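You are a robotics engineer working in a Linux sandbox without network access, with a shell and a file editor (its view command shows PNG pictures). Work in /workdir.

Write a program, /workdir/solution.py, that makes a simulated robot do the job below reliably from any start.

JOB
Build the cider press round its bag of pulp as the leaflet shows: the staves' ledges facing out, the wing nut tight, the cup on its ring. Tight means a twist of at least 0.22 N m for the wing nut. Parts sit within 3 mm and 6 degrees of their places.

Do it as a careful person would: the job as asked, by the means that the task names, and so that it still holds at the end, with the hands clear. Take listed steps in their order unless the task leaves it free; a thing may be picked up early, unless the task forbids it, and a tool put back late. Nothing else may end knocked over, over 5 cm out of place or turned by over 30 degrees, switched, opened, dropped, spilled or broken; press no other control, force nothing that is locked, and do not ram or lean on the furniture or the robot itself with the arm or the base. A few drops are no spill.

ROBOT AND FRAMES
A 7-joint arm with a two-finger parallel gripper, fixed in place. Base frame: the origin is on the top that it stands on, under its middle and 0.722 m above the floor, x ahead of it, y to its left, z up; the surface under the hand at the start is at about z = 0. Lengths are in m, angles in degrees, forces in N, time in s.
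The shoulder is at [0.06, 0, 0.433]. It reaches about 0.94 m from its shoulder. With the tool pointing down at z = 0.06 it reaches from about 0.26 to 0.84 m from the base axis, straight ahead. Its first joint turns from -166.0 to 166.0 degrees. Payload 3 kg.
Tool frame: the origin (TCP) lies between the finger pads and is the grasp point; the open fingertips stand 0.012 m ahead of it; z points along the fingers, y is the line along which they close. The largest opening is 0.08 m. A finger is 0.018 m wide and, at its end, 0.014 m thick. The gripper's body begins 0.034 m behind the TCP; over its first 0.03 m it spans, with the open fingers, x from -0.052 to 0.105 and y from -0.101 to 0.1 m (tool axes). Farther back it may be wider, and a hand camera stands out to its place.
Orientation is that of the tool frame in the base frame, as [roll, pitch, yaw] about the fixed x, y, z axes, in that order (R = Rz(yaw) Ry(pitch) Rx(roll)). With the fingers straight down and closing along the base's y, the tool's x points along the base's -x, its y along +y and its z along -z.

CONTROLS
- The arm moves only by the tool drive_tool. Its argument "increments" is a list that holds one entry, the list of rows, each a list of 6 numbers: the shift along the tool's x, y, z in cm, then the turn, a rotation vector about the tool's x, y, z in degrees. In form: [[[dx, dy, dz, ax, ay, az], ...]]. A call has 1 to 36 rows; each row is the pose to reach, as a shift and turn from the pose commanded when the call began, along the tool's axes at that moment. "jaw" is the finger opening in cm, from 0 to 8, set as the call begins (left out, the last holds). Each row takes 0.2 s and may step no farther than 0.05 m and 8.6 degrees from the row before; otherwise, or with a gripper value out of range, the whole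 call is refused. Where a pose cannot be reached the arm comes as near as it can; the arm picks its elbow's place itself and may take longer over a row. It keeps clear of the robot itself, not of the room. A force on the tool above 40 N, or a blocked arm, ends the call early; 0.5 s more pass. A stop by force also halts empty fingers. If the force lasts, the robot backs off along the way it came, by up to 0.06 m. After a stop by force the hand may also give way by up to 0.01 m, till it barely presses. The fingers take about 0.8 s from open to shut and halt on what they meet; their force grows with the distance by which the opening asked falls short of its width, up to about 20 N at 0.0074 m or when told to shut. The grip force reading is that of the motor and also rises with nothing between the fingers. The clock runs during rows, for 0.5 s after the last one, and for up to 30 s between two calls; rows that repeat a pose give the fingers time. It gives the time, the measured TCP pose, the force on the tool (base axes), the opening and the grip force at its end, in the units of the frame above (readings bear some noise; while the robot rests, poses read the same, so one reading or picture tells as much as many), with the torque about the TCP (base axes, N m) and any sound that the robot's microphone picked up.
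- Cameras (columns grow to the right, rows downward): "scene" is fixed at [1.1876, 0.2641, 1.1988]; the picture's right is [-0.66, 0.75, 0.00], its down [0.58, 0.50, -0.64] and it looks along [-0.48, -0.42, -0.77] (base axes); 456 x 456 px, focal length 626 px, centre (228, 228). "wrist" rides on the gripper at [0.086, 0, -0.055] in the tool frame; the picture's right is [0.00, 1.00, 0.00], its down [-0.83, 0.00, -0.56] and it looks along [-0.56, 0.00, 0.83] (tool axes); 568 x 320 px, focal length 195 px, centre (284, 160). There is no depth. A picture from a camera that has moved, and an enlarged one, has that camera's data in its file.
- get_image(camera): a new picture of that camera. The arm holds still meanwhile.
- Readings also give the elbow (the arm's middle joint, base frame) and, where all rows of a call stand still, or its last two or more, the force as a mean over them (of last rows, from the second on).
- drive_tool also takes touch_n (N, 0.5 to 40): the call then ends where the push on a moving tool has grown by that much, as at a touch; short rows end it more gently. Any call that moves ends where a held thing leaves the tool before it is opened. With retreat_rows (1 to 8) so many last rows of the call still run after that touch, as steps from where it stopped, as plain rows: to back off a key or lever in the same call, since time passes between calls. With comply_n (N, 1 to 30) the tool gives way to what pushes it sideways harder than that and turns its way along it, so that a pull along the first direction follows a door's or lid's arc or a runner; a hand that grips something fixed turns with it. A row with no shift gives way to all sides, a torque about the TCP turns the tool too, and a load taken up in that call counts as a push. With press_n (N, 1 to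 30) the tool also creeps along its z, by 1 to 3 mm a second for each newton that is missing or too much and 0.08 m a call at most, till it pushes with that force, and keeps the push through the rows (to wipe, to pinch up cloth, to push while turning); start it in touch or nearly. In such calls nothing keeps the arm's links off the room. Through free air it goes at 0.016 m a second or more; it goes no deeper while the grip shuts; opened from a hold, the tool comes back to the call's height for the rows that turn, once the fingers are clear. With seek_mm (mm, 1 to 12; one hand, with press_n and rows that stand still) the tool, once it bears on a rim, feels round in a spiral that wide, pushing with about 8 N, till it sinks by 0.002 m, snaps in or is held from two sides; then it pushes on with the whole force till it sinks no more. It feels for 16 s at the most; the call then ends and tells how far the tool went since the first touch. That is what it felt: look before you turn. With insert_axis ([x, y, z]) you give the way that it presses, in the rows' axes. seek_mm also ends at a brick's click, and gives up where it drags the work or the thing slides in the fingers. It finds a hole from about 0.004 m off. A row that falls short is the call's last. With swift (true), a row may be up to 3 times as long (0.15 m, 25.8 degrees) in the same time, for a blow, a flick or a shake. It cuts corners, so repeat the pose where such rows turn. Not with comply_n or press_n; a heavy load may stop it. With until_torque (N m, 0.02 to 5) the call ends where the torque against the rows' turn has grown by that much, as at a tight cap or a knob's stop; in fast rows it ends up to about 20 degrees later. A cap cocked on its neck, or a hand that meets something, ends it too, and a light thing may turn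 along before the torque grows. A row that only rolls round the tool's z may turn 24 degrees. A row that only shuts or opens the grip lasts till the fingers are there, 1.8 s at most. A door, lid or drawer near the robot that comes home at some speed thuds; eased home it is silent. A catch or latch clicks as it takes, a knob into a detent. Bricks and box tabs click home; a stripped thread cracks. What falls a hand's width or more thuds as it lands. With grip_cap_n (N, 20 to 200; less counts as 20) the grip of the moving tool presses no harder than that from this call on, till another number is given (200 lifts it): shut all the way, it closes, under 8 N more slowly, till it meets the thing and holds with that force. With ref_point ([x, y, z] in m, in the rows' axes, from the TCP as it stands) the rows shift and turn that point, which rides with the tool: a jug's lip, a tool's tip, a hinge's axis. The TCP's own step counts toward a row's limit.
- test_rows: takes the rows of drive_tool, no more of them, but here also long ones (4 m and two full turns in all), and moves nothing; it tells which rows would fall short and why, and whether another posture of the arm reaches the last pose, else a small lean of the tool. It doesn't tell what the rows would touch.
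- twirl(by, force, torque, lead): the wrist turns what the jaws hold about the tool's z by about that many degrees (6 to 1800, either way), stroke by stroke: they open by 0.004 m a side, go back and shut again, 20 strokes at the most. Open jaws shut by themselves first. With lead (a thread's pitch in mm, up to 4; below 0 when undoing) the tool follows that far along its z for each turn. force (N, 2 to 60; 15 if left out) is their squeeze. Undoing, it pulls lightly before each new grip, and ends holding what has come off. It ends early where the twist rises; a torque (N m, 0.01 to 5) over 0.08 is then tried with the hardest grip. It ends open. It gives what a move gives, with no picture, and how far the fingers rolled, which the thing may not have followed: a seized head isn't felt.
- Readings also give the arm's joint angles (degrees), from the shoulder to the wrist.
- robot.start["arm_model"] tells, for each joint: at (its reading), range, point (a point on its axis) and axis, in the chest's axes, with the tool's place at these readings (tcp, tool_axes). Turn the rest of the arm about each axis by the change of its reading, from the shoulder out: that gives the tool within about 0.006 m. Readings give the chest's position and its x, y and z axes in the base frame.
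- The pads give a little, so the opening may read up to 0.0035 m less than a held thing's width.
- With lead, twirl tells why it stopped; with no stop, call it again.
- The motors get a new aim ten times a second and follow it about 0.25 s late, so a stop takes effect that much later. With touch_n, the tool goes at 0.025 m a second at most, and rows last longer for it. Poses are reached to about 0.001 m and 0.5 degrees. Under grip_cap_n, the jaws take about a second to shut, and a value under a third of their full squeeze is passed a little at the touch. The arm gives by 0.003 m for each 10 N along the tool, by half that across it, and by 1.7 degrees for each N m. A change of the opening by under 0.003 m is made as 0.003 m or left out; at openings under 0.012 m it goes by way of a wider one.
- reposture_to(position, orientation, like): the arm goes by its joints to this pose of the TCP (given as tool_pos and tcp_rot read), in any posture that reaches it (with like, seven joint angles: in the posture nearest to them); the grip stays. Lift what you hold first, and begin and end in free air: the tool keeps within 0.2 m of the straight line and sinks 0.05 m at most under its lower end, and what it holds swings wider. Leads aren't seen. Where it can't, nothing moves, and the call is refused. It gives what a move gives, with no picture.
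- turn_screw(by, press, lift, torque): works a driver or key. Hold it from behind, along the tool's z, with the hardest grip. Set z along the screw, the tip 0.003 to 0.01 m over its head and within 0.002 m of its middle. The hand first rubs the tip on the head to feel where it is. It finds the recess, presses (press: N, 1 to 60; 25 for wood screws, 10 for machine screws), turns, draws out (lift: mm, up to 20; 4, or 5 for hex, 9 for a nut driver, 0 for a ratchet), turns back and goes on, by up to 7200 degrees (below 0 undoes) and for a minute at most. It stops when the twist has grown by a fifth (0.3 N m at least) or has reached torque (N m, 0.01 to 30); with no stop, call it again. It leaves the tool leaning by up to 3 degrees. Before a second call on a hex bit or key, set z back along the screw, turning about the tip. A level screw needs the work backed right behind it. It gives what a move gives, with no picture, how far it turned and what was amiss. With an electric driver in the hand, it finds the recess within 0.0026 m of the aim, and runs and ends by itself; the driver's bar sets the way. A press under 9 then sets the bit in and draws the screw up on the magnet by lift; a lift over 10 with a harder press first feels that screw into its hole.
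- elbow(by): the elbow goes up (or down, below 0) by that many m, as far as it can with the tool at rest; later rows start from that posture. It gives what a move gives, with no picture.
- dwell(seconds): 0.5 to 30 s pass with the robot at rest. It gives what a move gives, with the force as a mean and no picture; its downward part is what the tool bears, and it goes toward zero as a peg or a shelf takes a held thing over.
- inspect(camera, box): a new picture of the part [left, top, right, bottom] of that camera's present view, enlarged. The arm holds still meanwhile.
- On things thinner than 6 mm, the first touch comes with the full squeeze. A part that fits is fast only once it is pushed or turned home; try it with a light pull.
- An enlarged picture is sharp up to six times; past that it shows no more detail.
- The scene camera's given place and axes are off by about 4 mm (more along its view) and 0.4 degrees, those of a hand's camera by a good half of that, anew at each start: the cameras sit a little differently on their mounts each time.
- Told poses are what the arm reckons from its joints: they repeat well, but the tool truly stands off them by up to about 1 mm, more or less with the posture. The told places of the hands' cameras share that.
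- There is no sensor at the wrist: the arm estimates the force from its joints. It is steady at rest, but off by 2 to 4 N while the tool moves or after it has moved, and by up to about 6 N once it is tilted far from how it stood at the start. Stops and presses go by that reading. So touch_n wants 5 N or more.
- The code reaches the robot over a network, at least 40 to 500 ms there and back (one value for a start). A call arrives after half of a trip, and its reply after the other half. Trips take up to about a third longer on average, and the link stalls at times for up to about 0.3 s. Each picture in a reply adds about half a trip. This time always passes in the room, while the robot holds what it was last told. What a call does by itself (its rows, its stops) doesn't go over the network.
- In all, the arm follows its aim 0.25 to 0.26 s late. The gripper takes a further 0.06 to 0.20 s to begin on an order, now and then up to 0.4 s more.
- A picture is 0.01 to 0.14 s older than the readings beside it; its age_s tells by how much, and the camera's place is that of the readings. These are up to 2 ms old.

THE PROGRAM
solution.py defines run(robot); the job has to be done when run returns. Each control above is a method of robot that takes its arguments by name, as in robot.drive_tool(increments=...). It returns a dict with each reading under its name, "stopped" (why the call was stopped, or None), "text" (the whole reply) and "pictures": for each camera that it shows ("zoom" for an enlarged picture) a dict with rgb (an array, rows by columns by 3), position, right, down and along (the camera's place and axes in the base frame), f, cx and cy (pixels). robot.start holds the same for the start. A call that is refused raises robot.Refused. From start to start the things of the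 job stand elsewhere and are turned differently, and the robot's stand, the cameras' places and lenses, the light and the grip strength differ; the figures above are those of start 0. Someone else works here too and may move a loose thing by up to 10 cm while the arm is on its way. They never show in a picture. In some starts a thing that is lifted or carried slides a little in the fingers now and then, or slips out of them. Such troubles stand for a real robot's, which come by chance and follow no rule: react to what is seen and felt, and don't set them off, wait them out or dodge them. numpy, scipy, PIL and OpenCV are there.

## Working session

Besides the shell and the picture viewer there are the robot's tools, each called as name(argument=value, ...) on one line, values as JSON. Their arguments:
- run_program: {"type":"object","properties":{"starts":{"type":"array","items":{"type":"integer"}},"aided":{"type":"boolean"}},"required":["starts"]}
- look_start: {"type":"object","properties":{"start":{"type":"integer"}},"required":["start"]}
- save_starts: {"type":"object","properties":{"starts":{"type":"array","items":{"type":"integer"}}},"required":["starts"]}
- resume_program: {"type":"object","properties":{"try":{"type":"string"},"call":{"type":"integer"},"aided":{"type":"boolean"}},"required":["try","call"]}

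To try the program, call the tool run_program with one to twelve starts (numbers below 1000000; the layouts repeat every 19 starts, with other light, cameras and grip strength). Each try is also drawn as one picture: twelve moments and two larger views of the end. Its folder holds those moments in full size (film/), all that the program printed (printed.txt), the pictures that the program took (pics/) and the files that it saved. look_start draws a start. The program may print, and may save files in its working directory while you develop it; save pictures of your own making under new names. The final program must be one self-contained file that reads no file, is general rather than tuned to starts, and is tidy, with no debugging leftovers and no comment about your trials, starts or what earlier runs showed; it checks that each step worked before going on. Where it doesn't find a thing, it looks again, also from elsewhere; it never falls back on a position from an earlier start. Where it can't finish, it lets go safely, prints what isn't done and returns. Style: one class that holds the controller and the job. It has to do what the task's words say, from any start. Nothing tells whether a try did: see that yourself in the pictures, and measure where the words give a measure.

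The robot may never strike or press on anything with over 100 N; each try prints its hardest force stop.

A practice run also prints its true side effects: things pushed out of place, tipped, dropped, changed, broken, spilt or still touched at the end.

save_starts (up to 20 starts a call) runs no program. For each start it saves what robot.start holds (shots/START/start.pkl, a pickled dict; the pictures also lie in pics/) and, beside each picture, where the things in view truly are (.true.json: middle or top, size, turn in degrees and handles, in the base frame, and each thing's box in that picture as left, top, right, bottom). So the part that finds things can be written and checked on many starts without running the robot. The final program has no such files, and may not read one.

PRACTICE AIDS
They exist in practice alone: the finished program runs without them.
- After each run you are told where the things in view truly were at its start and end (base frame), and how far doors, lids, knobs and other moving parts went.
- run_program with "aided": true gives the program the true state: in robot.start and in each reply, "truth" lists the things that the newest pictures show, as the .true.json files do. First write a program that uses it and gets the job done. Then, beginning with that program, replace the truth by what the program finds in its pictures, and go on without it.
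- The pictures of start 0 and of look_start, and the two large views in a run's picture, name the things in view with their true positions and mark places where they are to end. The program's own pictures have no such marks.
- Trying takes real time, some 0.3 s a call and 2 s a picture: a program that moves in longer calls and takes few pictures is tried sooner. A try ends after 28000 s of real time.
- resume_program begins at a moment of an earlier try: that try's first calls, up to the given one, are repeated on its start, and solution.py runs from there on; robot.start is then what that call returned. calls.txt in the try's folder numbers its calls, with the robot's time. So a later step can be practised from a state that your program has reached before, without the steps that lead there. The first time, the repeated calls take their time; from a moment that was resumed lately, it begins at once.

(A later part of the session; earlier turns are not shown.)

```bash
cd /workdir && cat dev/p4_shapes.py dev/p4b_grips.py
```

```text
# ---------------------------------------------------------------- the things, drawn in mm

def around(solids, count):
    return [carry(turn(Z, 360 * k / count), solid) for k in range(count) for solid in solids]


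def stand_shape():
    socket = [box(68, 71, -20, 20, 65, 83), box(50.7, 53.4, -16.7, 16.7, 65, 83),
              box(53.4, 68, 16.7, 20, 65, 83), box(53.4, 68, -20, -16.7, 65, 83)]
    spout = [box(80, 106, -12.1, 12.1, 61.5, 65), box(84, 106, 9.2, 12.1, 65, 73), box(84, 106, -12.1, -9.2, 65, 73)]
    return make_shape([box(-95, 150, -88, 88, 0, 15.8), lathe((86.2, 58), (86.2, 65), sides=48),
                       *tube(82.1, 86.2, 65, 76.2, 48, skip=1), *spout, *around(socket, 8)],
                      [lathe((62, 15), (62, 58)), lathe((46, 65), (50, 80), (50, 139), (45, 147)),
                       lathe((6, 147), (6, 219), (4, 222), sides=12)], circles=[(117, 18.3, 28.5, 1)])


def mat_shape():
    """The green mat with the rack and the leaflet that stand on it."""
    ribs = [box(162 + 66 * k, 203 + 66 * k, y - 3.3, y + 3.3, 9, 25) for k in range(4) for y in (136, 157.4, 204, 225.4)]
    leaflet = [(x, y, z) for x in (-410, 11) for y, z in ((-62, 13), (-218, 285), (-221, 283), (-65, 9))]
    easel = [(x, y, z) for x in (-410, 11) for y, z in ((-70, 9), (-259, 9), (-215, 270))]
    return make_shape([box(-469, 469, -259, 259, 0, 9), *ribs, leaflet], [easel], piece=12, grain=7, above=11)


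def stave_shape():
    tongue = [(x, y, z) for y in (-15.9, 15.9)
              for x, z in ((-6.5, 83), (1.7, 83), (1.7, 101), (-0.8, 105), (-5.2, 105), (-6.5, 103.5))]
    return make_shape([box(-6.5, 6.5, -15.9, 15.9, 0, 83), np.array(tongue)], grain=3)


def nut_shape():
    wing = [carry(shift(z=16.5) @ turn(Y, 90), lathe((5.6, 14), (5.6, 48), sides=16)),
            carry(shift(54, 0, 16.5), lathe((4.2, -9), (9, -4), (9, 4), (4.2, 9), sides=16))]
    return make_shape([lathe((15, 0), (15, 26)), *around(wing, 2)],
                      circles=[(0, 26, 6.3, 1), (0, 0, 6.3, -1)], piece=5)


SHAPES = {
    "mat": mat_shape(),
    "stand": stand_shape(),
    "stave": stave_shape(),
    "hoop": make_shape([*tube(65.3, 68.5, 0, 16, 48), *around([box(68.5, 90, -7, 7, 0, 16)], 2)]),
    "half plate": make_shape([lathe((51.2, 0), (51.2, 11), sides=20, start=-82.2, end=82.2),
                              box(19, 33, -35.5, 35.5, 11, 28)]),
    "block": make_shape([box(-43, 43, -10, 10, 0, 20)]),
    "disc": make_shape([lathe((28, 0), (28, 12))], circles=[(0, 12, 6.9, 1), (0, 0, 6.9, -1)]),
    "wing nut": nut_shape(),
    "ring": make_shape([lathe((28.7, -0.9), (28.7, -0.7), sides=48)], circles=[(0, -0.7, 27.3, 1)], piece=4),
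    "cup": make_shape([lathe((24, 1.3), (26.1, 33.6)), lathe((26.8, 33.6), (26.8, 36.6))], [lathe((22, 0), (22, 1.3))],
                      circles=[(0, 36.5, 23.1, 1)]),
    "pedestal": make_shape([], [box(-200, 147, -122, 222, 58, 100), lathe((100, 0), (100, 58)),
                                carry(shift(-165, 180), lathe((45, 100), (35, 1200), sides=12))], grain=8),
}


MAT_SIZE = np.array([0.938, 0.518])
MAT_HEIGHT = 0.009
NOWHERE = shift(z=-1)
TRAY = np.r_[lathe((88, 60), (88, 80)), [(0, 0, 222)]] * MM


def make_thing(name, at):
    return Record(name=name, shape=SHAPES[name], pose=at, bevel=0.1 * MM, seat=None, lost=at is NOWHERE, last=None)


def corners_of(thing):
    return carry(thing.pose, thing.shape.corners)


def middle_of(thing):
    return carry(thing.pose, thing.shape.centre)


def fingers(opening):
    inner = opening / 2
    return around([box(-9, 9, inner, inner + 14, -7, 12),
                   np.r_[box(-9, 9, inner + 2, inner + 14, -7, -7), box(-10.5, 10.5, inner + 2, inner + 27, -35, -24)]], 2)


@lru_cache(maxsize=None)
def finger_shape(opening):
    """What the fingers hide from the hand's camera, with some margin."""
    return make_shape([], [(solid[:, None] + box(-1.5, 1.5, -0.5, 0.5, -1.5, 1.5)).reshape(-1, 3)
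                           for solid in fingers(opening)], grain=25)


@lru_cache(maxsize=None)
def hand_shape(opening, sweep=0):
    """The hand in the tool frame, its fingers that many mm apart, with the room that it sweeps in backing off."""
    body = np.r_[box(-18, 18, -96, 96, -33, -33), box(-21, 21, -105, 105, -45, -45), box(-32, 32, -105, 105, -112, -100)]
    camera = np.array([(92 + x, y, -63 + z) for y in (-16, 16) for x, z in ((20, -3), (3, 20), (-20, 3), (-3, -20))])
    bracket = np.r_[box(20, 20, -9, 9, -100, -86), box(85, 85, -9, 9, -74, -58)]
    flange = np.r_[lathe((48, -155), (48, -108), sides=10), box(-27, 27, -96, -96, -155, -108)]
    solids = [*fingers(opening), body, box(-53, -30, -17, 17, -80, -42), camera, bracket, flange]
    return make_shape([], [np.r_[solid, solid - sweep * Z] for solid in solids], grain=200)


# Balls that cover the hand on its way: centre in the tool frame (mm), radius (mm).
HAND_BALLS = np.array([*[(0, y, -2, 24) for y in (-40, -14, 14, 40)],
                       *[(0, y, z, 36) for y in (-80, -40, 0, 40, 80) for z in (-52, -92)],
                       (-38, 0, -62, 30), (92, 0, -63, 25), (55, 0, -80, 22), (0, -55, -130, 52)]) * MM
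CAMERA = shift(0.0856, 0, -0.0537) @ turn(Y, -34.2) @ turn(Z, 90)
SIGHT = pose(CAMERA[:3, 3]) @ turn(Y, -19)
ROLLS = np.arange(-204.0, 116.0, 6.0)
DETOUR_MARGINS = np.array([[6, 50, 6, 6, 6, 6, 6], [-6, -6, -6, -16, -6, -6, -6]])
JOINT_WEIGHTS = np.array([1, 1, 0.7, 0.8, 0.5, 0.5, 0.25])
WRIST_SIZE = np.array([568, 320])


# ---------------------------------------------------------------- grips and places, in mm

PAD_POINTS = np.array([(x, 0, z) for x in np.arange(-7.5, 8) for z in np.arange(-6, 11.5)])
ALL_ROUND, FROM_ABOVE = range(-180, 180, 10), range(-60, 61, 10)
ROUND = ("disc", "cup")


def pinches(frame, width, faces, xs, zs, tilts, final=()):
    """Grips that close along the frame's y on faces (x0, x1, z0, z1), with the TCP at each x and z.

    The hand leans by the tilt toward the frame's x. Only at the final tilts may it put a part in its seat.
    """
    grips, faces = [], np.array(faces)[:, None]
    frame = pose(frame[:3, 3] * MM, frame[:3, :3])
    for tilt, roll in product(tilts, (0, 180)):
        axes = turn(Y, tilt) @ turn(X, 180) @ turn(Z, roll)
        for x, z in product(xs, zs):
            pad = (carry(axes, PAD_POINTS) + (x, 0, z))[:, [0, 2]]
            contact = pad[((pad >= faces[..., [0, 2]]) & (pad < faces[..., [1, 3]])).all(2).any(0)]
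            firmness = np.linalg.norm(contact.std(0)) if len(contact) > 5 else 0
            if firmness > 2 and len(contact) > 7 * min(np.ptp(faces[0, 0, :2]), 7):
                grips.append(Record(pose=frame @ shift(x * MM, 0, z * MM) @ axes, width=width * MM,
                                    contact=carry(frame, MM * np.insert(contact.mean(0), 1, 0)),
                                    final=tilt in final, clear=None, cost=(7 / firmness) ** 2 / (1 + (width > 45))))
    return grips


def round_pinches(width, height, zs, yaws, final=()):
    return [grip for yaw in yaws for grip in pinches(turn(Z, yaw), width, [(-0.5, 0.5, 0, height)], [0], zs, FROM_ABOVE, final)]


@lru_cache(maxsize=None)
def grips_for(name):
    """All grips on a part, the firmest and best balanced first."""
    if name == "stave":
        side, back = [(-6.5, 6.5, 0, 83), (-6.5, 1.7, 83, 103)], [(-15.9, 15.9, 0, 83)]
        grips = [*pinches(np.eye(4), 31.8, side, (-2, 1.5, 7), (90, 97), FROM_ABOVE, range(0, 51)),
                 *pinches(np.eye(4), 31.8, side, (8.5, 10, 11.5), (72, 78), range(0, 61, 10), range(0, 51)),
                 *pinches(np.eye(4), 31.8, side, (-9.5, -7, 0, 7, 9.5), (70, 50, 25), ALL_ROUND, range(0, 51)),
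                 *pinches(np.eye(4), 31.8, side, (-13, -11.5, 11.5, 13), [48], ALL_ROUND),
                 *pinches(shift(-2.4) @ turn(Z, 90), 8.2, [(-15.9, 15.9, 83, 101)], (-8, 0, 8), (97, 101), ALL_ROUND),
                 *pinches(turn(Z, 90), 13, back, (-10, 0, 10), (70, 50, 25), ALL_ROUND)]
    elif name == "hoop":
        grips = [*[grip for yaw in (0, 180) for grip in
                   pinches(turn(Z, yaw), 14, [(68.5, 90, 0, 16)], (80, 83), (14, 17), FROM_ABOVE, range(-30, 31))],
                 *[grip for yaw in (30, 60, 90, 120, 150) for side in (0, 180) for grip in
                   pinches(turn(Z, yaw + side) @ shift(66.9) @ turn(Z, 90), 5.0, [(-9, 9, 0, 16)], [0], (14, 17), (-20, 0, 20))]]
    elif name == "half plate":
        rib, across = [(-35.5, 35.5, 11, 28)], shift(26) @ turn(Z, 90)
        grips = [*pinches(across, 14, rib, (-22, -20, 20, 22), (30, 31.5, 33, 34.5), FROM_ABOVE, FROM_ABOVE),
                 *pinches(across, 14, rib, (-28, 0, 28), (25, 28), FROM_ABOVE),
                 *pinches(shift(26), 71, [(-7, 7, 11, 28)], [0], (27, 30), FROM_ABOVE),
                 *pinches(shift(26), 71, [(-7, 7, 11, 28)], (-13, -11, 8, 11), (21.5, 24), (-90, -80, 70, 80, 90)),
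                 *pinches(shift(29.1) @ turn(Z, 90), 44.2, [(-3, 3, 0, 11)], [0], (-4, -1), range(120, 241, 10))]
    elif name == "block":
        grips = pinches(np.eye(4), 20, [(-43, 43, 0, 20)], (-34, -26, -20, 0, 20, 26, 34), (15, 18, 21), FROM_ABOVE, FROM_ABOVE)
    elif name == "disc":
        grips = round_pinches(56, 12, (13.5, 15, 16.5), range(0, 180, 20), range(-40, 41))
    elif name == "cup":
        grips = [*round_pinches(52, 36, (26, 32, 38), range(0, 180, 20), FROM_ABOVE),
                 *pinches(np.eye(4), 50.5, [(-0.5, 0.5, 0, 33)], [0], (10, 20), range(80, 281, 10))]
        for yaw, tilt in product(range(0, 360, 20), range(-25, 26, 5)):
            wall = turn(Z, yaw) @ shift(23.5) @ turn(Z, 90)
            for grip in pinches(wall, 5.6, [(-9, 9, 0, 36)], [tilt / 8], [37], [tilt], [tilt]):
                grips.append(grip)
                grip.cost, grip.clear = grip.cost + 4, True
    else:
        grips = [*round_pinches(30, 26, [20], [0], [0]), *round_pinches(30, 26, [16], [0]), *round_pinches(30, 26, (16, 20), (-25, 25)),
                 *pinches(turn(Z, 90), 30, [(-0.5, 0.5, 0, 10)], (-7, 0, 7), (-2, 0.5), range(70, 291, 10))]
    middle = SHAPES[name].core.mean(0)
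    for grip in grips:
        grip.cost += np.linalg.norm(grip.contact - middle) / 0.05
    return sorted(grips, key=lambda grip: grip.cost)


@lru_cache(maxsize=None)
def lone_part(name):
    return make_clutter([make_thing(name, np.eye(4))])


def clears_part(name, grip):
    """Whether the hand can come into that grip without meeting the part itself."""
    if grip.clear is None:
        hand = hand_shape(round(grip.width / MM) + 5, 60)
        grip.clear = clearance(hand, grip.pose, lone_part(name)) > 0.8 * MM
    return grip.clear


def seat(name, yaw, place, symmetry, *ways, end=0):
    """Where a part belongs in the stand's frame, and the ways to where it is let go as offsets from that place."""
    def at(offset):
        return turn(Z, yaw) @ pose(np.add(place, offset) * MM)

    return Record(name=name, pose=at(0), ways=[[at(offset) for offset in [*way, end]] for way in ways],
                  twins=[turn(Z, a) for a in range(0, 360, symmetry)])


LEAFLET = [
    *[seat("stave", yaw, (60.7, 0, 65.5), 360, [(3, 0, 112), (0, 0, 22)], [(22, 0, 45), (0, 0, 22)])
      for yaw in (0, 90, 180, 270, 45, 135, 225, 315)],
    seat("hoop", 0, (0, 0, 148.5), 180, [(0, 0, 90), (0, 0, 28)]),
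    *[seat("half plate", yaw, (0.3, 0, 146.3), 360, [(4.5, 0, 60), (0.4, 0, 29)]) for yaw in (0, 180)],
    *[seat("block", yaw, (0, 18, 173.7), 180, [(0, 5, 55), (0, 2.5, 8)], end=(0, 2.5, 0)) for yaw in (0, 180)],
    seat("disc", 0, (0, 0, 194), 20, [(0, 0, 60), (0, 0, 33)]),
    seat("wing nut", 0, (0, 0, 216), 30, [(0, 0, 44), (0, 0, 11)]),
    seat("cup", 0, (117, 0, 18.5), 5, *[[far * heading(side) + 70 * Z, near * heading(side) + 3.5 * Z, 3.5 * Z]
                                        for near, far, sides in ((32, 45, (0, -30, 30)), (34, 60, (-55, 55)), (46, 78, (-77, 77)))
                                        for side in sides]),
]


def site(at, ways=None, seat=None, stations=None):
    """A pose at which a part lies or is to lie, with what is known of how the hand can serve it there."""
    return Record(pose=at, ways=ways, seat=seat, stations={} if stations is None else stations)


def squared(at):
    """The attitude, turned by the least that brings one of its axes upright."""
    up = at[:3, np.abs(at[2, :3]).argmax()]
    return pose(axes=Rotation.align_vectors([Z * np.sign(up[2])], [up])[0].as_matrix() @ at[:3, :3])


def presses(name, at, count, rng):
    """Ways to press on a part's top and so drag it: tool pose, opening and whether it can turn the part.

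    First come those with both fingertips far apart, then that many by chance with one.
    """
    corners = SHAPES[name].corners
    heights = carry(squared(at) if gap(squared(at), at)[1] < 25 else at, corners)[:, 2]
    top = carry(at, corners[heights > heights.max() - 2 * MM])
    middle, axes = top.mean(0), np.linalg.svd(top - top.mean(0))[2][:2]
    size = np.ptp(top @ axes.T, axis=0)
    for tilt, yaw in product(range(-40, 41, 10), () if name in ROUND else (90, 270)):
        attitude = turn(Z, bearing(axes[0]) + yaw) @ turn(Y, tilt) @ turn(X, 180)
        yield pose(middle) @ attitude @ shift(-0.009 * np.sign(tilt), 0, -0.012), np.clip(size[0] - 0.036, 0.012, 0.05), True
    for opening in rng.choice([0, 0.04, 0.08], count):
        attitude = turn(heading(rng.uniform(0, 360)), rng.uniform(0, 45)) @ turn(Z, rng.uniform(0, 360)) @ turn(X, 180)
        tips = carry(attitude, hand_shape(round(opening / MM)).corners)
        tips = tips[tips[:, 2] < tips[:, 2].min() + 0.0003]
        place = middle + (rng.uniform(-1, 1, 2) * np.clip(size / 2 - 0.007, 0, 0.014 if name in ROUND else 0.03)) @ axes
        yield pose(place - tips.mean(0)) @ attitude, opening, False


def misfit(seat, place, at):
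    """Distance and angle by which the seat's part at that pose is off the place; the nut may be anywhere on its thread."""
    off = inverse(place) @ at
    slip = carry(off, SHAPES[seat.name].centre) - SHAPES[seat.name].centre
    distance = np.linalg.norm(slip * ((0.5, 0.5, 0.05) if seat.name == "wing nut" else (1, 1, 0.7)))
    return distance, angle(off[:3, 2], Z) if len(seat.twins) > 2 else min(gap(off, twin)[1] for twin in seat.twins)
```

```bash
cd /workdir && grep -n -v "round \|\[view" runs/028_start72/log.txt | sed -n 1,60p | cut -c1-220; cat dev/dbg.py | head -70
```

```text
1:   swing off 6.67 [ 81. -11.  -7. 143.  24.  44.  94.] [ 88. -12. -13. 143.  22.  43.  96.] None
2:   swing off 3.12 [33. 49. 30. 58. -5. 74. 59.] [31. 50. 33. 59. -7. 73. 60.] None
3:   swing off 8.38 [ 49.  -4.  -5. 130.   7.  72.  18.] [ 41.  -4.   4. 130.   7.  72.  18.] None
4:mat [0.4  0.35 0.  ] 90.05 [0.77, 2415.34] [ 0.0015 -0.0007 -0.0039  0.0029  0.0039  0.0016]
5:stand [0.73] []
6:hoop [0.77] []
7:half plate [0.88, 0.8] []
8:wing nut [0.83] []
9:cup [0.76] []
10:disc [0.81] []
11:block [0.87, 0.82] []
12:stave [0.82, 0.82, 0.78, 0.76, 0.76, 0.74, 0.74, 0.69] [[0.81, True], [0.29, False]]
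13:stand [306.2 372.6   8.5][ -0.1  -0.  -90. ] [0.83, 1727.67] [ 0.0014 -0.0009 -0.0037  0.0025  0.0043  0.0019]
14:    likeness [0.79, 0.7, 0.43, 0.48]
15:  confirm stave [127.3 721.4   6.5][-166.   90.    0.] moved [0.0005, 0.48] support 0.79 134.52
17:== 72 stave seat [193.3 771.3   9. ][  0.    0.  -31.7] grip [ 7.  0. 90.][180.   0.   0.] [ 76.  73.   6.  51.  -7.  57. -66.] [-24.  30.  62. 151. -64.  30.   6.] 1.0 cpu 20
21:    likeness [0.79, 0.55]
22:  confirm stave [194.1 771.    9. ][  0.    0.  -32.3] moved [0.0008, 0.6] support 0.79 48.91
24:    likeness [0.82, 0.61]
25:  confirm stave [194.  771.3   9. ][  0.    0.  -32.5] moved [0.0003, 0.13] support 0.82 97.24
27:  feel None short [ 0.21  0.49 -0.1 ] force [-1.2  0.7  3.8]
28:  gripped 0.032 0.0318 39.4 [-1.3  0.3  3.2]
29:  held stave change [-0.07 -0.47  0.09  8.32 -1.22 -0.59] support [0.78, 0.76] 47.82 0.032
31:  drop seat caution 1.0 room 0.0086 [-22.  28.  61. 151. -63.  28.   6.]
32:  held stave change [ 0.03  0.2  -0.01 -7.93 -0.22  6.99] support [0.7, 0.71] 47.83 0.032
34:  stand moved [-0.31  0.79  0.03 -0.13 -0.4   1.09] support 0.82 344.97
36:  held stave change [-0.07 -0.11  0.14  5.83 -0.79 -2.65] support [0.79, 0.83] 47.8 0.032
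38:  stand moved [ 0.24 -0.04  0.31 -0.02 -0.36 -1.75] support 0.82 296.78
40:  line up [-0.02 -0.57 -0.29] [ 0.04 -0.06  0.54]
41:  held stave change [-0.01  0.09  0.02 -1.53  0.01 -1.63] support [0.75, 0.76] 47.79 0.032
43:  stand moved [ 0.21  0.23 -0.14 -0.05  0.08  0.34] support 0.82 296.67
45:  line up [-0.56 -0.34 -0.44] [-0.24  0.27  0.11]
46:  held stave change [-0.    0.01 -0.01 -0.05  0.59 -0.67] support [0.78, 0.78] 47.8 0.032
48:  stand moved [-0.11 -0.08  0.22  0.06 -0.21 -1.69] support 0.82 297.53
50:  line up [-0.08  0.22  0.12] [ 0.01 -0.13  0.23]
51:  feel stopped in row 8: TOUCH short [ 1.18 -0.4  21.42] force [-1.   0.1  3.3]
52:  seated? [ 1.03 -0.19 17.42] 0 0
53:  held stave change [-0.01 -0.03  0.   -0.1   0.33 -0.02] support [0.75, 0.81] 47.8 0.032
55:  stand moved [-0.2  -0.07 -0.08  0.01  0.21  1.73] support 0.82 302.49
57:  line up [-1.72  0.71  0.05] [ 0.34  0.11 -0.36]
58:  held stave change [ 0.01  0.01 -0.01  0.76  0.05  2.13] support [0.78, 0.78] 47.8 0.032
60:  stand moved [ 0.27  0.1  -0.15 -0.06 -0.25  0.16] support 0.82 300.44
62:  line up [1.03 0.07 0.23] [-0.08 -0.1   0.01]
63:  held stave change [ 0.    0.02  0.01 -1.08 -0.68  0.81] support [0.78, 0.75] 47.8 0.032
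65:  stand moved [-0.04 -0.08  0.18  0.06  0.08 -0.57] support 0.81 296.88
67:  line up [ 0.03 -0.3  -0.36] [-0.05 -0.15 -0.01]
68:  feel stopped in row 24: TOUCH short [ 0.8  -0.12  5.47] force [-0.1 -0.7  5.9]
69:  seated? [ 0.6  -0.33  1.47] 0 0
70:  stand moved [ 0.01 -0.13 -0.27 -0.11  0.36  1.42] support 0.81 323.62
73:  in seat [60.2  0.4 66.8][0.1 0.2 0.1] [0.75, 0.46, 0.74] 42.61
74:## state 1 time 141.6 cpu 21
75:== 142 stave seat [149.2 772.2   9. ][ 0.   0.  46.9] grip [ 7.  0. 90.][180.   0.   0.] [  83.   74.   -1.   49.    1.   58. -144.] [  53.   20.   -3.  139.    3.   21. -132.] 1.0 cpu 23
76:   swing off 3.49 [  82.   62.    3.   56.   -3.   63. -143.] [  83.   61.   -1.   56.    1.   62. -144.] None
78:    likeness [0.77, 0.58]
79:  confirm stave [148.3 772.5   9. ][ 0.   0.  45.7] moved [0.0009, 1.22] support 0.77 45.08
81:    likeness [0.81, 0.64]
82:  confirm stave [148.  772.1   9. ][ 0.   0.  45.4] moved [0.0005, 0.23] support 0.81 87.33
84:  feel None short [0.37 0.18 0.  ] force [0.7 0.8 4.1]
85:  gripped 0.032 0.0318 40.3 [0.6 0.9 4.1]
86:  held stave change [-0.24 -0.34  0.36  1.13  0.5   0.06] support [0.81, 0.85] 47.81 0.032
import pickle, os, time, warnings
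warnings.filterwarnings('ignore',message='Gimbal')
np.set_printoptions(suppress=True, linewidth=200, legacy='1.25')
def _r(x):
    if isinstance(x,(np.ndarray,float,np.floating)): return np.round(x,4 if np.abs(x).max(initial=0)<0.1 else 2)
    if isinstance(x,(list,tuple)): return [_r(y) for y in x]
    return x
import builtins,sys
_live=os.path.basename(os.getcwd())[:3].isdigit()
_out=open('log.txt','w') if _live else sys.stdout
def print(*a,**k):
    if _live and 'file' not in k: builtins.print(*a,file=_out,flush=True)
    builtins.print(*a,**k)
def log(*a):
    builtins.print(*[str(_r(x)).replace('the force on the tool changed by as much as was asked; the commanded pose now lies on the row\'s line, as far along as the tool got','TOUCH') for x in a],file=_out,flush=True)
def show(T):
    return '%s%s'%((T[:3,3]*1000).round(1),Rotation.from_matrix(T[:3,:3]).as_euler('xyz',degrees=True).round(1))
_n=[0]
def log_view(tag,view,things,others):
    if not os.path.basename(os.getcwd())[:3].isdigit(): return
    _n[0]+=1; log('   [view %d]'%_n[0])
    cv2.imwrite('v%03d.png'%_n[0],view.image[...,::-1].astype(np.uint8))
    pickle.dump(dict(tag=tag,view={k:v for k,v in vars(view).items() if k not in('image','blockers','mask')},things=[(t.name,t.pose) for t in things],
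        others=[(t.name,t.pose) for t in others if not any(t is x for x in things)],blockers=[b.shape.high[1] for b in view.blockers]),open('v%03d.pk'%_n[0],'wb'))
_k=[0]
def log_state(job):
    _k[0]+=1
    log('## state',_k[0],'time',job.reply['time'],'cpu %.0f'%time.process_time())
    pickle.dump(dict(mount=job.mount,footing=job.footing,things=[(t.name,t.pose,[i for i,s in enumerate(LEAFLET) if s is t.seat]) for t in job.things],time=job.reply['time'],
        held=[i for i,t in enumerate(job.things) if t is job.held],hold=job.hold,grip=job.grip,start=dict(arm_model=job.robot.start['arm_model'],pictures=job.robot.start['pictures'])),open('state%02d.pk'%_k[0],'wb'))
def log_swing(job,joints):
    d=np.abs(job.joints-joints).max()
    if d>3: log('   swing off',d,job.joints.round(),joints.round(),job.stopped)
def log_views(tag,views,things,others):
    for v in views[:4]: log_view(tag,v,things,others)
def log_likeness(fits,views):
    if len(views)<3 and views[0].f>400: log('    likeness',[round(t.support,2) for t in fits])
def log_stop(job):
    if job.stopped and 'changed by as much' not in job.stopped and 'torque grew' not in job.stopped: log('  STOP',job.reply['time'],job.stopped,job.width,job.force)
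def log_move(job,m,seat):
    if not m.goal: log('== %.0f'%job.reply['time'],seat.name,'DRAG',show(m.thing.pose),'to',show(m.tools[-1]),m.opening,m.joints[1].round(),job.caution)
    else: log('== %.0f'%job.reply['time'],seat.name,'seat' if m.goal.seat else 'stage',show(m.thing.pose),'grip',show(m.grip.pose),m.pick.joints[1].round(),m.drop.joints[1].round(),job.caution,'cpu %.0f'%time.process_time())
def log_truth(job,tag=''):
    if 'truth' not in job.robot.start: return
    T=job.robot.get_image(camera='scene')['truth']+job.robot.get_image(camera='wrist')['truth']
    log('  truth',tag,sorted({(t['name'][-7:],*np.round(1000*np.array(t['centre'])).astype(int).tolist(),t.get('yaw')) for t in T if not tag or tag in t['name']},key=str))

def log_trace(e):
    import traceback
    if type(e) not in (InterruptedError,LookupError): print('TRACE',traceback.format_exc())
```

```bash
cd /workdir && cat dev/devlib.py | head -60; cat dev/t_fv.py | head -30; cat dev/t_ph.py | head -30; ls runs/028_start66 | head -20; ls runs/028_start66/pics | head -5; ls runs/028_start66/pics | wc -l; head -16 runs/028_start66/log.txt | cut -c1-250
```

```text
import sys,glob,pickle,json,time,os
def load(*names):
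    g={}
    src='\n'.join(open('/workdir/dev/%s.py'%n).read() for n in names)
    open('/tmp/_cat.py','w').write(src)
    exec(compile(src,'/tmp/_cat.py','exec'),g)
    return {k:v for k,v in g.items() if not k.startswith('__')}
import numpy as np, cv2
def cam2pic(c): return dict(position=c.c,right=c.R[0],down=c.R[1],along=c.R[2],f=c.f,cx=c.cx,cy=c.cy,rgb=c.rgb)
def overlay(G,view,things,others=(),scale=2,gain=1.0,crop=None):
    im=np.clip(view.image*gain,0,255).astype(np.uint8)[...,::-1]
    im=cv2.resize(im,None,fx=scale,fy=scale,interpolation=cv2.INTER_CUBIC)
    for t in things:
        e=G['edge_profiles'](view,t,[o for o in others if o is not t],0.001,5)
        if not e: continue
        h=t.shape.half[e.index]@t.pose[:3,:3].T*0.5
        a=(G['project'](view,e.mid-h)+.5)*scale-.5; b=(G['project'](view,e.mid+h)+.5)*scale-.5
        for p,q in zip(a,b): cv2.line(im,tuple((p*16).astype(int).tolist()),tuple((q*16).astype(int).tolist()),(255,255,0),1,cv2.LINE_AA,4)
    return im
def grid(ims,cols,path):
    h=max(i.shape[0] for i in ims); w=max(i.shape[1] for i in ims)
    W=np.zeros((h*((len(ims)+cols-1)//cols),w*cols,3),np.uint8)
    for k,i in enumerate(ims): W[k//cols*h:k//cols*h+i.shape[0],k%cols*w:k%cols*w+i.shape[1]]=i
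    cv2.imwrite(path,W)
def fmt(G,T):
    from scipy.spatial.transform import Rotation
    return '%s %s'%((T[:3,3]*1000).round(1),Rotation.from_matrix(T[:3,:3]).as_euler('xyz',degrees=True).round(2))
def paramfit(G,make,P,free,thing,views,iters=3,reach=0.002,prior=2.0,show=True):
    """dev: fit shape parameters together with pose and per-view errors"""
    globals().update({k:G[k] for k in ('edge_profiles','edge_peaks','lever','twisted','pose','depth_in')})
    from scipy.spatial import cKDTree
    for it in range(iters):
        thing.shape=S=make(P); D=[]
        for k in free:
            Q=dict(P); Q[k]+=0.02; S2=make(Q); d,i=cKDTree(S2.mid).query(S.mid); dd=(S2.mid[i]-S.mid)/0.02; dd[d>1e-4]=0; D.append(dd@thing.pose[:3,:3].T)
        found=[e for e in (edge_profiles(v,thing,[],reach) for v in views) if e]; B=[]
        for k,e in enumerate(found):
            c=e.view.pose; own=-lever(e,c[:3,3])@np.kron(np.eye(2),c[:3,:3])
            B.append(np.c_[np.array([np.sum(d[e.index]*e.across,1) for d in D]).T*prior,lever(e,thing.pose[:3,3])*[.005,.005,.005,.02,.02,.05],np.kron(np.eye(len(found))[k],own*[.0005,.0005,.0005,.001,.001,.001])])
        A=np.concatenate(B); off,st=(np.concatenate(p) for p in zip(*map(edge_peaks,found))); x=np.zeros(A.shape[1]); r=np.arange(len(A))
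        for w in (.5,.4,.3,.2,.15,.15):
            L=st**2*np.exp(-.5*((off-(A@x)[:,None])/(w*reach))**2); b=L.argmax(1); W=A.T*L[r,b]/.0004**2; H=W@A+np.eye(len(x)); x=np.linalg.solve(H,W@off[r,b])
        for k,v in zip(free,x): P[k]+=v*prior
        n=len(free); thing.pose=twisted(thing.pose,x[n:n+6]*[.005,.005,.005,.02,.02,.05])
        for k,e in enumerate(found): e.view.pose=e.view.pose@twisted(np.eye(4),x[n+6+6*k:n+12+6*k]*[.0005,.0005,.0005,.001,.001,.001])
    thing.shape=make(P); sd=np.sqrt(np.diag(np.linalg.inv(H)))*prior
    if show: print(' '.join('%s=%.2f(%.2f)'%(k,P[k],s) for k,s in zip(free,sd)))
def unpack(G,d,mount=None):
    v=G['Record'](told=d['told'],pose=d['told'] if mount is None else d['told']@mount,f=d['f'],centre=d['centre'],size=d['size'],image=d['image'].astype(np.float32),blockers=[],mask=None)
    v.tool=v.told@G['inverse'](G['CAMERA'])
    v.blockers=[G['Record'](shape=G['finger_shape'](d.get('width',80)),pose=v.tool)]
    return v
def survey(G,s):
    V,W,tr=pickle.load(open('/workdir/data/survey%d.pk'%s,'rb'))
    return [unpack(G,v) for v in V],[unpack(G,v) for v in W],tr
def calsurvey(G,s):
    V,W,tr=survey(G,s); mount,S=pickle.load(open('/workdir/data/mounts.pk','rb'))[s]
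    for v in V+W: v.pose=v.told@mount
    return V,W,tr,S
NAMES={'press stand':'stand','packing block':'block','iron disc':'disc','enamel cup':'cup'}
import sys; args=sys.argv[1:]
from t_fallen import *
ims=[]
for a in [x for x in args if '=' not in x]:
    d,V,K,t=getdrop('runs/020_start%s/drop%s.pk'%tuple(a.split('/'))); rng=np.random.default_rng(0)
    cells=lattice(pose(carry(d['last'],SHAPES[d['name']].centre)*(X+Y)),.22,.22,CELL)
    C=propose_fallen(d['name'],V,cells,K,rng)
    S=cv2.resize((np.clip(P['S'].max(2).T/0.7,0,1)**2*255).astype(np.uint8),(320,320))[::-1]; S=np.dstack([S]*3).copy()
    px=lambda p:(int((p[0]-cells[0,0,0])/.44*320),320-int((p[1]-cells[0,0,1])/.44*320))
    if t: cv2.circle(S,px(t['centre']),25,(255,0,255),1)
    for c in C: cv2.circle(S,px(middle_of(c)),2,(0,255,0),-1)
    v=V[0]; im=overlay(G,v,C[:3],K,1.0); im[v.fresh<0.5]//=3
    cv2.putText(im,a+' '+d['name'],(4,16),0,.55,(0,255,255),1); ims.append(np.hstack([im,S]))
grid(ims,2,'pics/views.png')
import sys; sys.path.insert(0,'/workdir/dev')
from t_views import *
run='runs/023_start55'
for ns in ((158,159,160,161),(162,163,164,165),(166,167,168)):
    V=[getview(run,n)[0] for n in ns]; _,T,O,_=getview(run,ns[0])
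    for t in T:
        for v in V: v.mask=None
        a=edge_support(t,V,O)
        for v in V: v.mask=unexplained(v,O)
        print(ns[0],show(t.pose),np.round(a,2),np.round(edge_support(t,V,O),2))
calls.txt
film
film.png
log.txt
pics
printed.txt
solution.py
state01.pk
state02.pk
state03.pk
state04.pk
state05.pk
state06.pk
state07.pk
state08.pk
state09.pk
state10.pk
state11.pk
state12.pk
state13.pk
000_scene.json
000_scene.png
000_wrist.json
000_wrist.png
003_zoom.json
924
   swing off 4.29 [-69.  11. -29. 115. -13.  66. -54.] [-73.  10. -24. 115. -14.  66. -54.] None
   swing off 3.76 [-62.  12. -16. 111. -10.  73. -36.] [-65.  12. -12. 111. -10.  72. -36.] None
   swing off 8.2 [-46.  -7.   4. 134. -11.  69. -29.] [-54.  -7.  12. 134. -10.  69. -30.] None
   swing off 5.47 [ -6.   6.   0. 118.  -9.  73. -25.] [-11.   6.   6. 118. -10.  73. -24.] None
   swing off 3.18 [  8.  10.  16. 114.  15.  66.  54.] [  5.  11.  19. 114.  14.  66.  54.] None
   swing off 5.62 [ 35.  -4.   9. 130.   8.  72.  18.] [ 41.  -4.   4. 130.   7.  72.  18.] None
mat [ 0.45 -0.11  0.  ] 46.35 [0.77, 3736.38] [ 0.002   0.0002  0.0036 -0.0001 -0.0038 -0.0039]
stand [0.78] []
hoop [0.79] []
half plate [0.86, 0.81] [[0.34, False], [0.31, False], [0.26, False]]
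wing nut [0.84] []
cup [0.82] []
disc [0.82] []
block [0.9, 0.65] []
stave [0.87, 0.82, 0.81, 0.8, 0.79, 0.79, 0.78, 0.76] [[0.59, True], [0.37, False]]
   swing off 4.36 [ 42. -77. -60. 160. -48.  83.  27.] [ 45. -81. -61. 159. -51.  86.  30.] None
```

```bash
cd /workdir && grep -n "^==\|Setback\|STOP\|search\|close look\|Stopped" runs/028_start72/log.txt | tail -14 | cut -c1-200; n=$(grep -n "slipped" runs/028_start72/log.txt | tail -1 | cut -d: -f1); sed -n "$((n-9)),$((n+2))p" runs/028_start72/log.txt | grep -v "\[view" | cut -c1-200; echo; grep -n "^==\|Setback\|STOP\|search\|close look\|Stopped" runs/023_start62/log.txt | tail -7 | cut -c1-200; echo; grep -h -A8 "^mat " runs/02[3-8]*/log.txt | grep -v "^mat\|swing" | python3 -c "
import sys,re,collections
D=collections.defaultdict(list)
for l in sys.stdin:
    m=re.match(r'([a-z ]+) \[([\d., ]*)\] ',l)
    if m: D[m[1]]+=[float(x) for x in m[2].split(',') if x]
for k,v in D.items(): print(k,len(v),sorted(v)[:8],sorted(v)[len(v)//2])
"
```

```text
248:  search stave 3 [['[224.5 838.3   6.5][-103.1  -90.     0. ]', 0.78], ['[314.1 945.1  17. ][ 86.1 -28.5  90.5]', 0.4], ['[332.5 825.3  16.6][ 89.9  -7.1 -90.6]', 0.36]]
256:== 476 stave stage [385.2 729.8   9. ][ 0.   0.  97.5] grip [-2.  0. 90.][-180.   10. -180.] [ 63.  71.   3.  57.   4.  44. -36.] [ 98.  36.  -2. 133.   0.   1.   6.] 1.0 cpu 86
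277:== 512 stave seat [ 10.2 527.9   0. ][ 0.   0.  90.3] grip [ 9.5  0.  70. ][180.  20.   0.] [  90.   45.    5.  109.   -3.   47. -174.] [  11.   23.   32.  146.   27.   18. -120.] 1.0 cpu 87
311:== 561 stave stage [127.2 722.5   6.5][-166.3   90.     0. ] grip [-11.5   0.   48. ][180. -60.   0.] [109.  87. -31.  45.   5.  64. 114.] [71. 65. 12. 84. 32. 78. 30.] 1.0 cpu 91
332:== 605 stave seat [ 11.5 546.9   0. ][   0.     0.  -150.3] grip [11.5  0.  72. ][180.  10.   0.] [107.  40. -10. 125. -15.  12.  84.] [  57.   28.   -2.  125.    5.   36. -174.] 1.0 cpu 93
366:== 656 stave DRAG [307.6 496.1  23.1][-89.8  57.   93.7] to [262.7 494.6  50.6][180.   10.   93.4] 0.05 [  61.   43.    8.  119.  -21.   29. -186.] 1.0
374:Setback: the fingers did not come down on a stave as they should.
378:  search stave 4 [['[307.2 492.8  15.5][177.7  90.    0. ]', 0.85]]
387:== 697 stave DRAG [307.5 492.6  15.5][177.8  90.    0. ] to [352.6 490.6  36.7][180.  -40.  -87.8] 0.05 [ 87.  58. -14.  93.   2.  69. -18.] 1.0
399:== 724 stave DRAG [426.6 489.7  15.5][177.9  90.    0. ] to [411.7 487.8  36.7][180.  -40.  -87.9] 0.05 [ 76.  63. -14.  81.  -5.  73. -24.] 1.0
411:== 745 stave stage [486.6 487.3  15.5][178.4  90.    0. ] grip [-9.5  0.  70. ][-0. 80. -0.] [  49.   54.    4.  102.    9.   31. -138.] [ 91.  49.   0. 124.  -1.  -3.   0.] 1.0 cpu 110
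427:== 789 stave stage [ 52.7 474.3   6.5][-91.5  90.    0. ] grip [-9.5  0.  70. ][180. -60.   0.] [  91.   58.    0.   93.   -1.   59. -180.] [65. 60. 16. 91. 28. 77. 30.] 1.0 cpu 113
448:== 832 stave seat [ 30.5 526.7   0. ][   0.     0.  -149.9] grip [11.5  0.  72. ][180.  10.   0.] [106.  39. -11. 129. -17.   9.  84.] [102.  26. -31. 140.  10.  23. 108.] 1.0 cpu 116
481:Stopped: there is no way to bring a stave to its place.
    likeness [0.81, 0.57]
  confirm stave [249.7 806.2   9. ][  0.    0.  -22.5] moved [0.0, 0.56] support 0.81 32.48
    likeness [0.87, 0.62]
  confirm stave [249.1 806.5   9. ][  0.    0.  -22.7] moved [0.0007, 0.19] support 0.87 70.16
  feel None short [ 0.59 -0.11  0.3 ] force [-1.6  0.9  1.6]
  gripped 0.0071 0.0082 40.0 [-1.7  1.5  1.5]
  STOP 443.0 stopped in row 5: the held thing left the tool; the commanded pose is now the measured one 0.0 [-1.8  0.7  2.3]
Setback: the stave slipped out of the fingers.
   swing off 3.86 [ 101.   53.  -13.   59.  -23.   63. -167.] [ 103.   54.  -16.   59.  -20.   62. -168.] None
    round stave [0.13 0.72 0.01] [0.0016, 0.1] 0.78 67.43

378:Setback: the stave slipped out of the fingers.
383:  search stave 4 [['[ 554.7 -110.1    0. ][   0.    0. -170.]', 0.81]]
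388:== 529 stave seat [ 554.7 -110.1    0. ][   0.    0. -170.] grip [11.5  0.  72. ][180.  10.   0.] [-21.  37.   8. 137.  11.  -3. -36.] [ -46.   31.    5.  120.   -3.   39. -174.] 1.0 cpu 40
427:== 574 stave stage [ 397.  -165.9    9. ][   0.    0. -108.] grip [ 1.5  0.  90. ][-180.  -10. -180.] [-46.  25.  19. 154.  26.   5.  54.] [ -6.  38.   3. 118.  -4.  33.   0.] 1.0 cpu 43
449:  search stave 4 [['[595.6 -29.9   0. ][0.  0.  0.1]', 0.82]]
454:== 622 stave seat [595.6 -29.9   0. ][0.  0.  0.1] grip [ 7.  0. 90.][180.   0.   0.] [  -6.   37.    2.  125.   -5.   18. -180.] [-30.  20.  -2. 140.   2.  20. 102.] 1.0 cpu 45
501:Stopped: there is no way to bring a stave to its place.

stand 24 [0.62, 0.65, 0.66, 0.7, 0.7, 0.71, 0.72, 0.73] 0.77
hoop 24 [0.64, 0.68, 0.7, 0.71, 0.72, 0.75, 0.76, 0.77] 0.8
half plate 48 [0.53, 0.66, 0.69, 0.73, 0.73, 0.75, 0.75, 0.75] 0.84
wing nut 24 [0.74, 0.76, 0.77, 0.8, 0.8, 0.81, 0.82, 0.82] 0.85
cup 24 [0.61, 0.69, 0.71, 0.71, 0.72, 0.75, 0.76, 0.76] 0.8
disc 24 [0.61, 0.66, 0.71, 0.72, 0.75, 0.77, 0.77, 0.78] 0.81
block 48 [0.65, 0.72, 0.72, 0.77, 0.78, 0.79, 0.8, 0.8] 0.88
stave 192 [0.54, 0.59, 0.59, 0.6, 0.63, 0.64, 0.64, 0.64] 0.77
```

```bash
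cd /workdir && cp -r dev /tmp/dev_bak_ctx12 && cat runs/028_start66/pics/003_zoom.json; echo; ls runs/028_start66/pics | grep png | head -50 | tr '\n' ' '; cat dev/t_views.py; cat dev/t_find.py | head -40; cat tools/find_all.sh; grep -n "search\|close look\|Setback\|Stopped" runs/028_start66/log.txt | cut -c1-210 | head -30
```

```text
{"position": [0.1006, -0.2991, 0.4499], "right": [0.6015, 0.7989, 0.0016], "down": [0.771, -0.581, 0.2608], "along": [0.2092, -0.1556, -0.9654], "f": 289.3, "cx": 284.0, "cy": 237.9, "age_s": 0.048}
000_scene.png 000_wrist.png 003_zoom.png 006_zoom.png 008_zoom.png 010_zoom.png 013_zoom.png 015_zoom.png 018_zoom.png 020_zoom.png 022_zoom.png 025_zoom.png 027_zoom.png 029_zoom.png 032_zoom.png 034_zoom.png 036_zoom.png 039_zoom.png 041_zoom.png 044_zoom.png 046_zoom.png 048_zoom.png 051_zoom.png 053_zoom.png 056_zoom.png 059_zoom.png 061_zoom.png 064_zoom.png 066_zoom.png 070_zoom.png 072_zoom.png 076_zoom.png 080_zoom.png 085_zoom.png 088_zoom.png 092_zoom.png 093_zoom.png 095_zoom.png 1002_zoom.png 1006_zoom.png 1011_zoom.png 1016_zoom.png 1021_zoom.png 1022_zoom.png 1024_zoom.png 1027_zoom.png 1029_zoom.png 102_zoom.png 1031_zoom.png 1034_zoom.png """t_views.py run cols scale n1 n2 ... -> pics/views.png"""
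import sys; sys.path.insert(0,'/workdir/dev')
from devlib import *
G=load(*ALL); globals().update(G)
def getview(run,n):
    d=pickle.load(open('%s/v%03d.pk'%(run,n),'rb')); v=Record(**d['view']); v.mask=None; v.image=cv2.imread('%s/v%03d.png'%(run,n))[...,::-1].astype(np.float32)
    v.blockers=[Record(shape=finger_shape(round(2*(b*1000-27.5))),pose=v.tool) for b in d['blockers']]
    return v,[make_thing(*t) for t in d['things']],[make_thing(*t) for t in d['others']],d['tag']
if __name__=='__main__':
    run=glob.glob('runs/%s*'%sys.argv[1])[0]; ims=[]
    for n in sys.argv[4:]:
        v,T,O,tag=getview(run,abs(int(n))); im=overlay(G,v,T if int(n)>0 else [],T+O,float(sys.argv[3])); cv2.putText(im,n+' '+tag,(4,16),0,.55,(0,255,255),1); ims.append(im)
    grid(ims,int(sys.argv[2]),'pics/views.png')
import sys; sys.path.insert(0,'/workdir/dev')
from devlib import *
G=load(*ALL); globals().update(G)
np.set_printoptions(suppress=True,precision=2,linewidth=150,legacy='1.25')
for s in map(int,sys.argv[1:]):
    V,W,tr,mat=matsurvey(G,s); t0=time.time(); rng=np.random.default_rng(0)
    cells=lattice(mat.pose@shift(0,.12),.66,.38,CELL)
    F=find_parts({k:v[0] for k,v in PARTS.items()},V,cells,[mat,make_thing('pedestal',np.eye(4))],mat,rng)
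    bad=[]; errs=[]
    for t in tr:
        c=[f for f in F if f.name==t['name']]
        d=[np.linalg.norm(carry(f.pose,f.shape.centre)-t['centre']) for f in c]
        if not d or min(d)>.006: bad.append((t['name'],t['centre'],t['tilt'],min(d or [9]))); continue
        f=c[int(np.argmin(d))]; errs.append(min(d))
        if t['name']=='stave' and t['tilt']<20:
            e=(bearing(f.pose[:3,0])-t['yaw']+180)%360-180
            errs.append(0); print('%.0f'%e,end=' ')
    print('\n==',s,round(time.time()-t0,1),'s',len(F),'max err %.1f'%(1000*max(errs)),bad)
    '-w' in os.environ.get('W','') and pickle.dump([(f.name,f.pose) for f in F]+[('mat',mat.pose)],open('data/found%d.pk'%s,'wb'))
#!/bin/bash
cd /workdir; export OMP_NUM_THREADS=1 OPENBLAS_NUM_THREADS=1
seq 0 18 | timeout 550 xargs -P2 -n1 python3 dev/t_find.py > /tmp/find.txt 2>&1; grep -E "^==|Error" /tmp/find.txt | cut -c1-200 | tr '\n' ';'; python3 - <<'F'
import re
lo=[];hi=[]
for l in open('/tmp/find.txt'):
    m=re.match(r'([a-z ]+) (\[.*?\]) (\[.*\])',l)
    if m:
        lo.append((min(eval(m[2]) or [0]),m[1])); hi+=[(a,m[1]) for a,b in eval(m[3]) if not b]
print(); print(sorted(lo)[:8]); print(sorted(hi)[-8:])
F
523:Setback: the fingers did not come down on a block as they should.
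526:  search block 4 [['[ 398.1 -242.3   12.3][  13.7   -1.2 -133.9]', 0.44], ['[ 441.  -113.6   34.3][  27.1  -19.2 -125.2]', 0.38], ['[ 344.6 -124.7   25.2][   4.9    0.8 -131. ]', 0.37]]
534:  close look block 4 [['[ 441.  -113.6   34.3][  27.1  -19.2 -125.2]', 0.38], ['[ 344.6 -124.7   25.2][   4.9    0.8 -131. ]', 0.37], ['[ 369.3 -296.6   19. ][ -19.7    0.2 -133.7]', 0.61], ['[ 393.7 -240.4
540:  close look block 4 [['[ 344.6 -124.7   25.2][   4.9    0.8 -131. ]', 0.37], ['[ 369.3 -296.6   19. ][ -19.7    0.2 -133.7]', 0.61], ['[ 393.7 -240.4    9. ][ 0.   0.  44.1]', 0.46], ['[ 399.9 -232.5   33.
547:  close look block 4 [['[ 369.3 -296.6   19. ][ -19.7    0.2 -133.7]', 0.61], ['[ 393.7 -240.4    9. ][ 0.   0.  44.1]', 0.46], ['[ 399.9 -232.5   33.6][  17.5   -1.8 -135. ]', 0.35], ['[436.8 -68.5  30.2][
557:Setback: a part was not where it had been.
563:  search block 4 [['[ 393.4 -241.5    9. ][   0.     0.  -133.8]', 0.49], ['[ 366.8 -296.5    9. ][   0.     0.  -133.7]', 0.36]]
571:  close look block 4 [['[ 366.8 -296.5    9. ][   0.     0.  -133.7]', 0.36], ['[ 393.8 -240.4    9. ][   0.     0.  -135.3]', 0.41]]
577:  close look block 4 [['[ 393.8 -240.4    9. ][   0.     0.  -135.3]', 0.41], ['[ 371.4 -293.2    9. ][   0.     0.  -133.8]', 0.48], ['[ 400.  -256.    30.9][ -39.4    0.4 -133.7]', 0.37], ['[ 403.9 -231.8
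585:  search block 4 [['[ 468.1 -475.1    0. ][ 0.   0.  45.7]', 0.73]]
644:Setback: a part was not where it had been.
648:  search block 4 [['[ 400.7 -541.6    3.3][ -11.4    1.8 -134.5]', 0.63], ['[ 491.7 -456.5    9.8][-1.1 -3.3 45. ]', 0.58]]
656:  close look block 4 [['[ 491.7 -456.5    9.8][-1.1 -3.3 45. ]', 0.58], ['[ 454.7 -497.7   26.5][ -34.9    5.9 -137.1]', 0.59], ['[ 385.8 -581.2    9.3][-10.3   0.   45.1]', 0.54], ['[ 316.1 -606.6   54.5][
663:  close look block 4 [['[ 454.7 -497.7   26.5][ -34.9    5.9 -137.1]', 0.59], ['[ 385.8 -581.2    9.3][-10.3   0.   45.1]', 0.54], ['[ 316.1 -606.6   54.5][-16.1  14.2  40.8]', 0.41], ['[ 442.7 -503.8   38.
671:Setback: a part was not where it had been.
675:  search block 4 [['[ 403.7 -540.7    4.5][ 9.4 -3.8 44.8]', 0.63], ['[ 446.1 -501.3   40.2][   6.3   13.4 -134.9]', 0.57], ['[ 495.5 -453.3   12.4][   0.9    3.4 -134.9]', 0.57]]
683:  close look block 4 [['[ 446.1 -501.3   40.2][   6.3   13.4 -134.9]', 0.57], ['[ 495.5 -453.3   12.4][   0.9    3.4 -134.9]', 0.57], ['[ 376.5 -570.5    9.6][ -21.8    1.4 -134.9]', 0.54], ['[ 370.9 -558.3
689:  close look block 4 [['[ 495.5 -453.3   12.4][   0.9    3.4 -134.9]', 0.57], ['[ 376.5 -570.5    9.6][ -21.8    1.4 -134.9]', 0.54], ['[ 370.9 -558.3   36.4][ -40.4    1.6 -134.5]', 0.49], ['[ 412.7 -540.9
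698:  close look block 4 [['[ 376.5 -570.5    9.6][ -21.8    1.4 -134.9]', 0.54], ['[ 370.9 -558.3   36.4][ -40.4    1.6 -134.5]', 0.49], ['[ 412.7 -540.9   25.5][35.5  3.9 48.5]', 0.48], ['[ 506.  -474.3    7.
706:Setback: a part was not where it had been.
709:  search block 4 [['[ 402.4 -542.     4.1][11.9  2.8 47. ]', 0.62], ['[ 503.5 -444.7   10.1][-1.4 -4.7 44.8]', 0.56], ['[ 493.2 -445.7   39. ][  -3.3    0.4 -133.7]', 0.5]]
717:  close look block 4 [['[ 503.5 -444.7   10.1][-1.4 -4.7 44.8]', 0.56], ['[ 493.2 -445.7   39. ][  -3.3    0.4 -133.7]', 0.5], ['[ 382.8 -560.     7.3][34.7 -2.1 45.1]', 0.53], ['[ 473.7 -482.3    7. ][  33
726:  close look block 4 [['[ 493.2 -445.7   39. ][  -3.3    0.4 -133.7]', 0.5], ['[ 382.8 -560.     7.3][34.7 -2.1 45.1]', 0.53], ['[ 473.7 -482.3    7. ][  33.     2.1 -134.8]', 0.51], ['[ 411.5 -535.1   39.7
732:  close look block 4 [['[ 382.8 -560.     7.3][34.7 -2.1 45.1]', 0.53], ['[ 473.7 -482.3    7. ][  33.     2.1 -134.8]', 0.51], ['[ 411.5 -535.1   39.7][  41.3    8.  -137.3]', 0.47], ['[ 475.7 -469.8   58.
740:Setback: a part was not where it had been.
743:  search block 4 [['[ 396.3 -546.1    2.5][ -10.5    0.8 -134.5]', 0.61], ['[ 587.1 -348.7    3.5][ -33.3    2.3 -135. ]', 0.6], ['[ 511.5 -437.5    9.8][   8.7    2.2 -134.7]', 0.58]]
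750:  close look block 4 [['[ 587.1 -348.7    3.5][ -33.3    2.3 -135. ]', 0.6], ['[ 511.5 -437.5    9.8][   8.7    2.2 -134.7]', 0.58], ['[ 396.9 -541.4    6.4][31.3  1.6 47. ]', 0.51], ['[ 421.9 -603.4   12.4
759:  close look block 4 [['[ 511.5 -437.5    9.8][   8.7    2.2 -134.7]', 0.58], ['[ 396.9 -541.4    6.4][31.3  1.6 47. ]', 0.51], ['[ 421.9 -603.4   12.4][  5.6 -15.4  43.6]', 0.42], ['[ 365.1 -573.4   52.4][
767:  close look block 3 [['[ 396.9 -541.4    6.4][31.3  1.6 47. ]', 0.51], ['[ 421.9 -603.4   12.4][  5.6 -15.4  43.6]', 0.42], ['[ 365.1 -573.4   52.4][-41.4  -0.6  45.1]', 0.42], ['[ 564.6 -372.9   54.4][ -1
774:Setback: a part was not where it had been.
```

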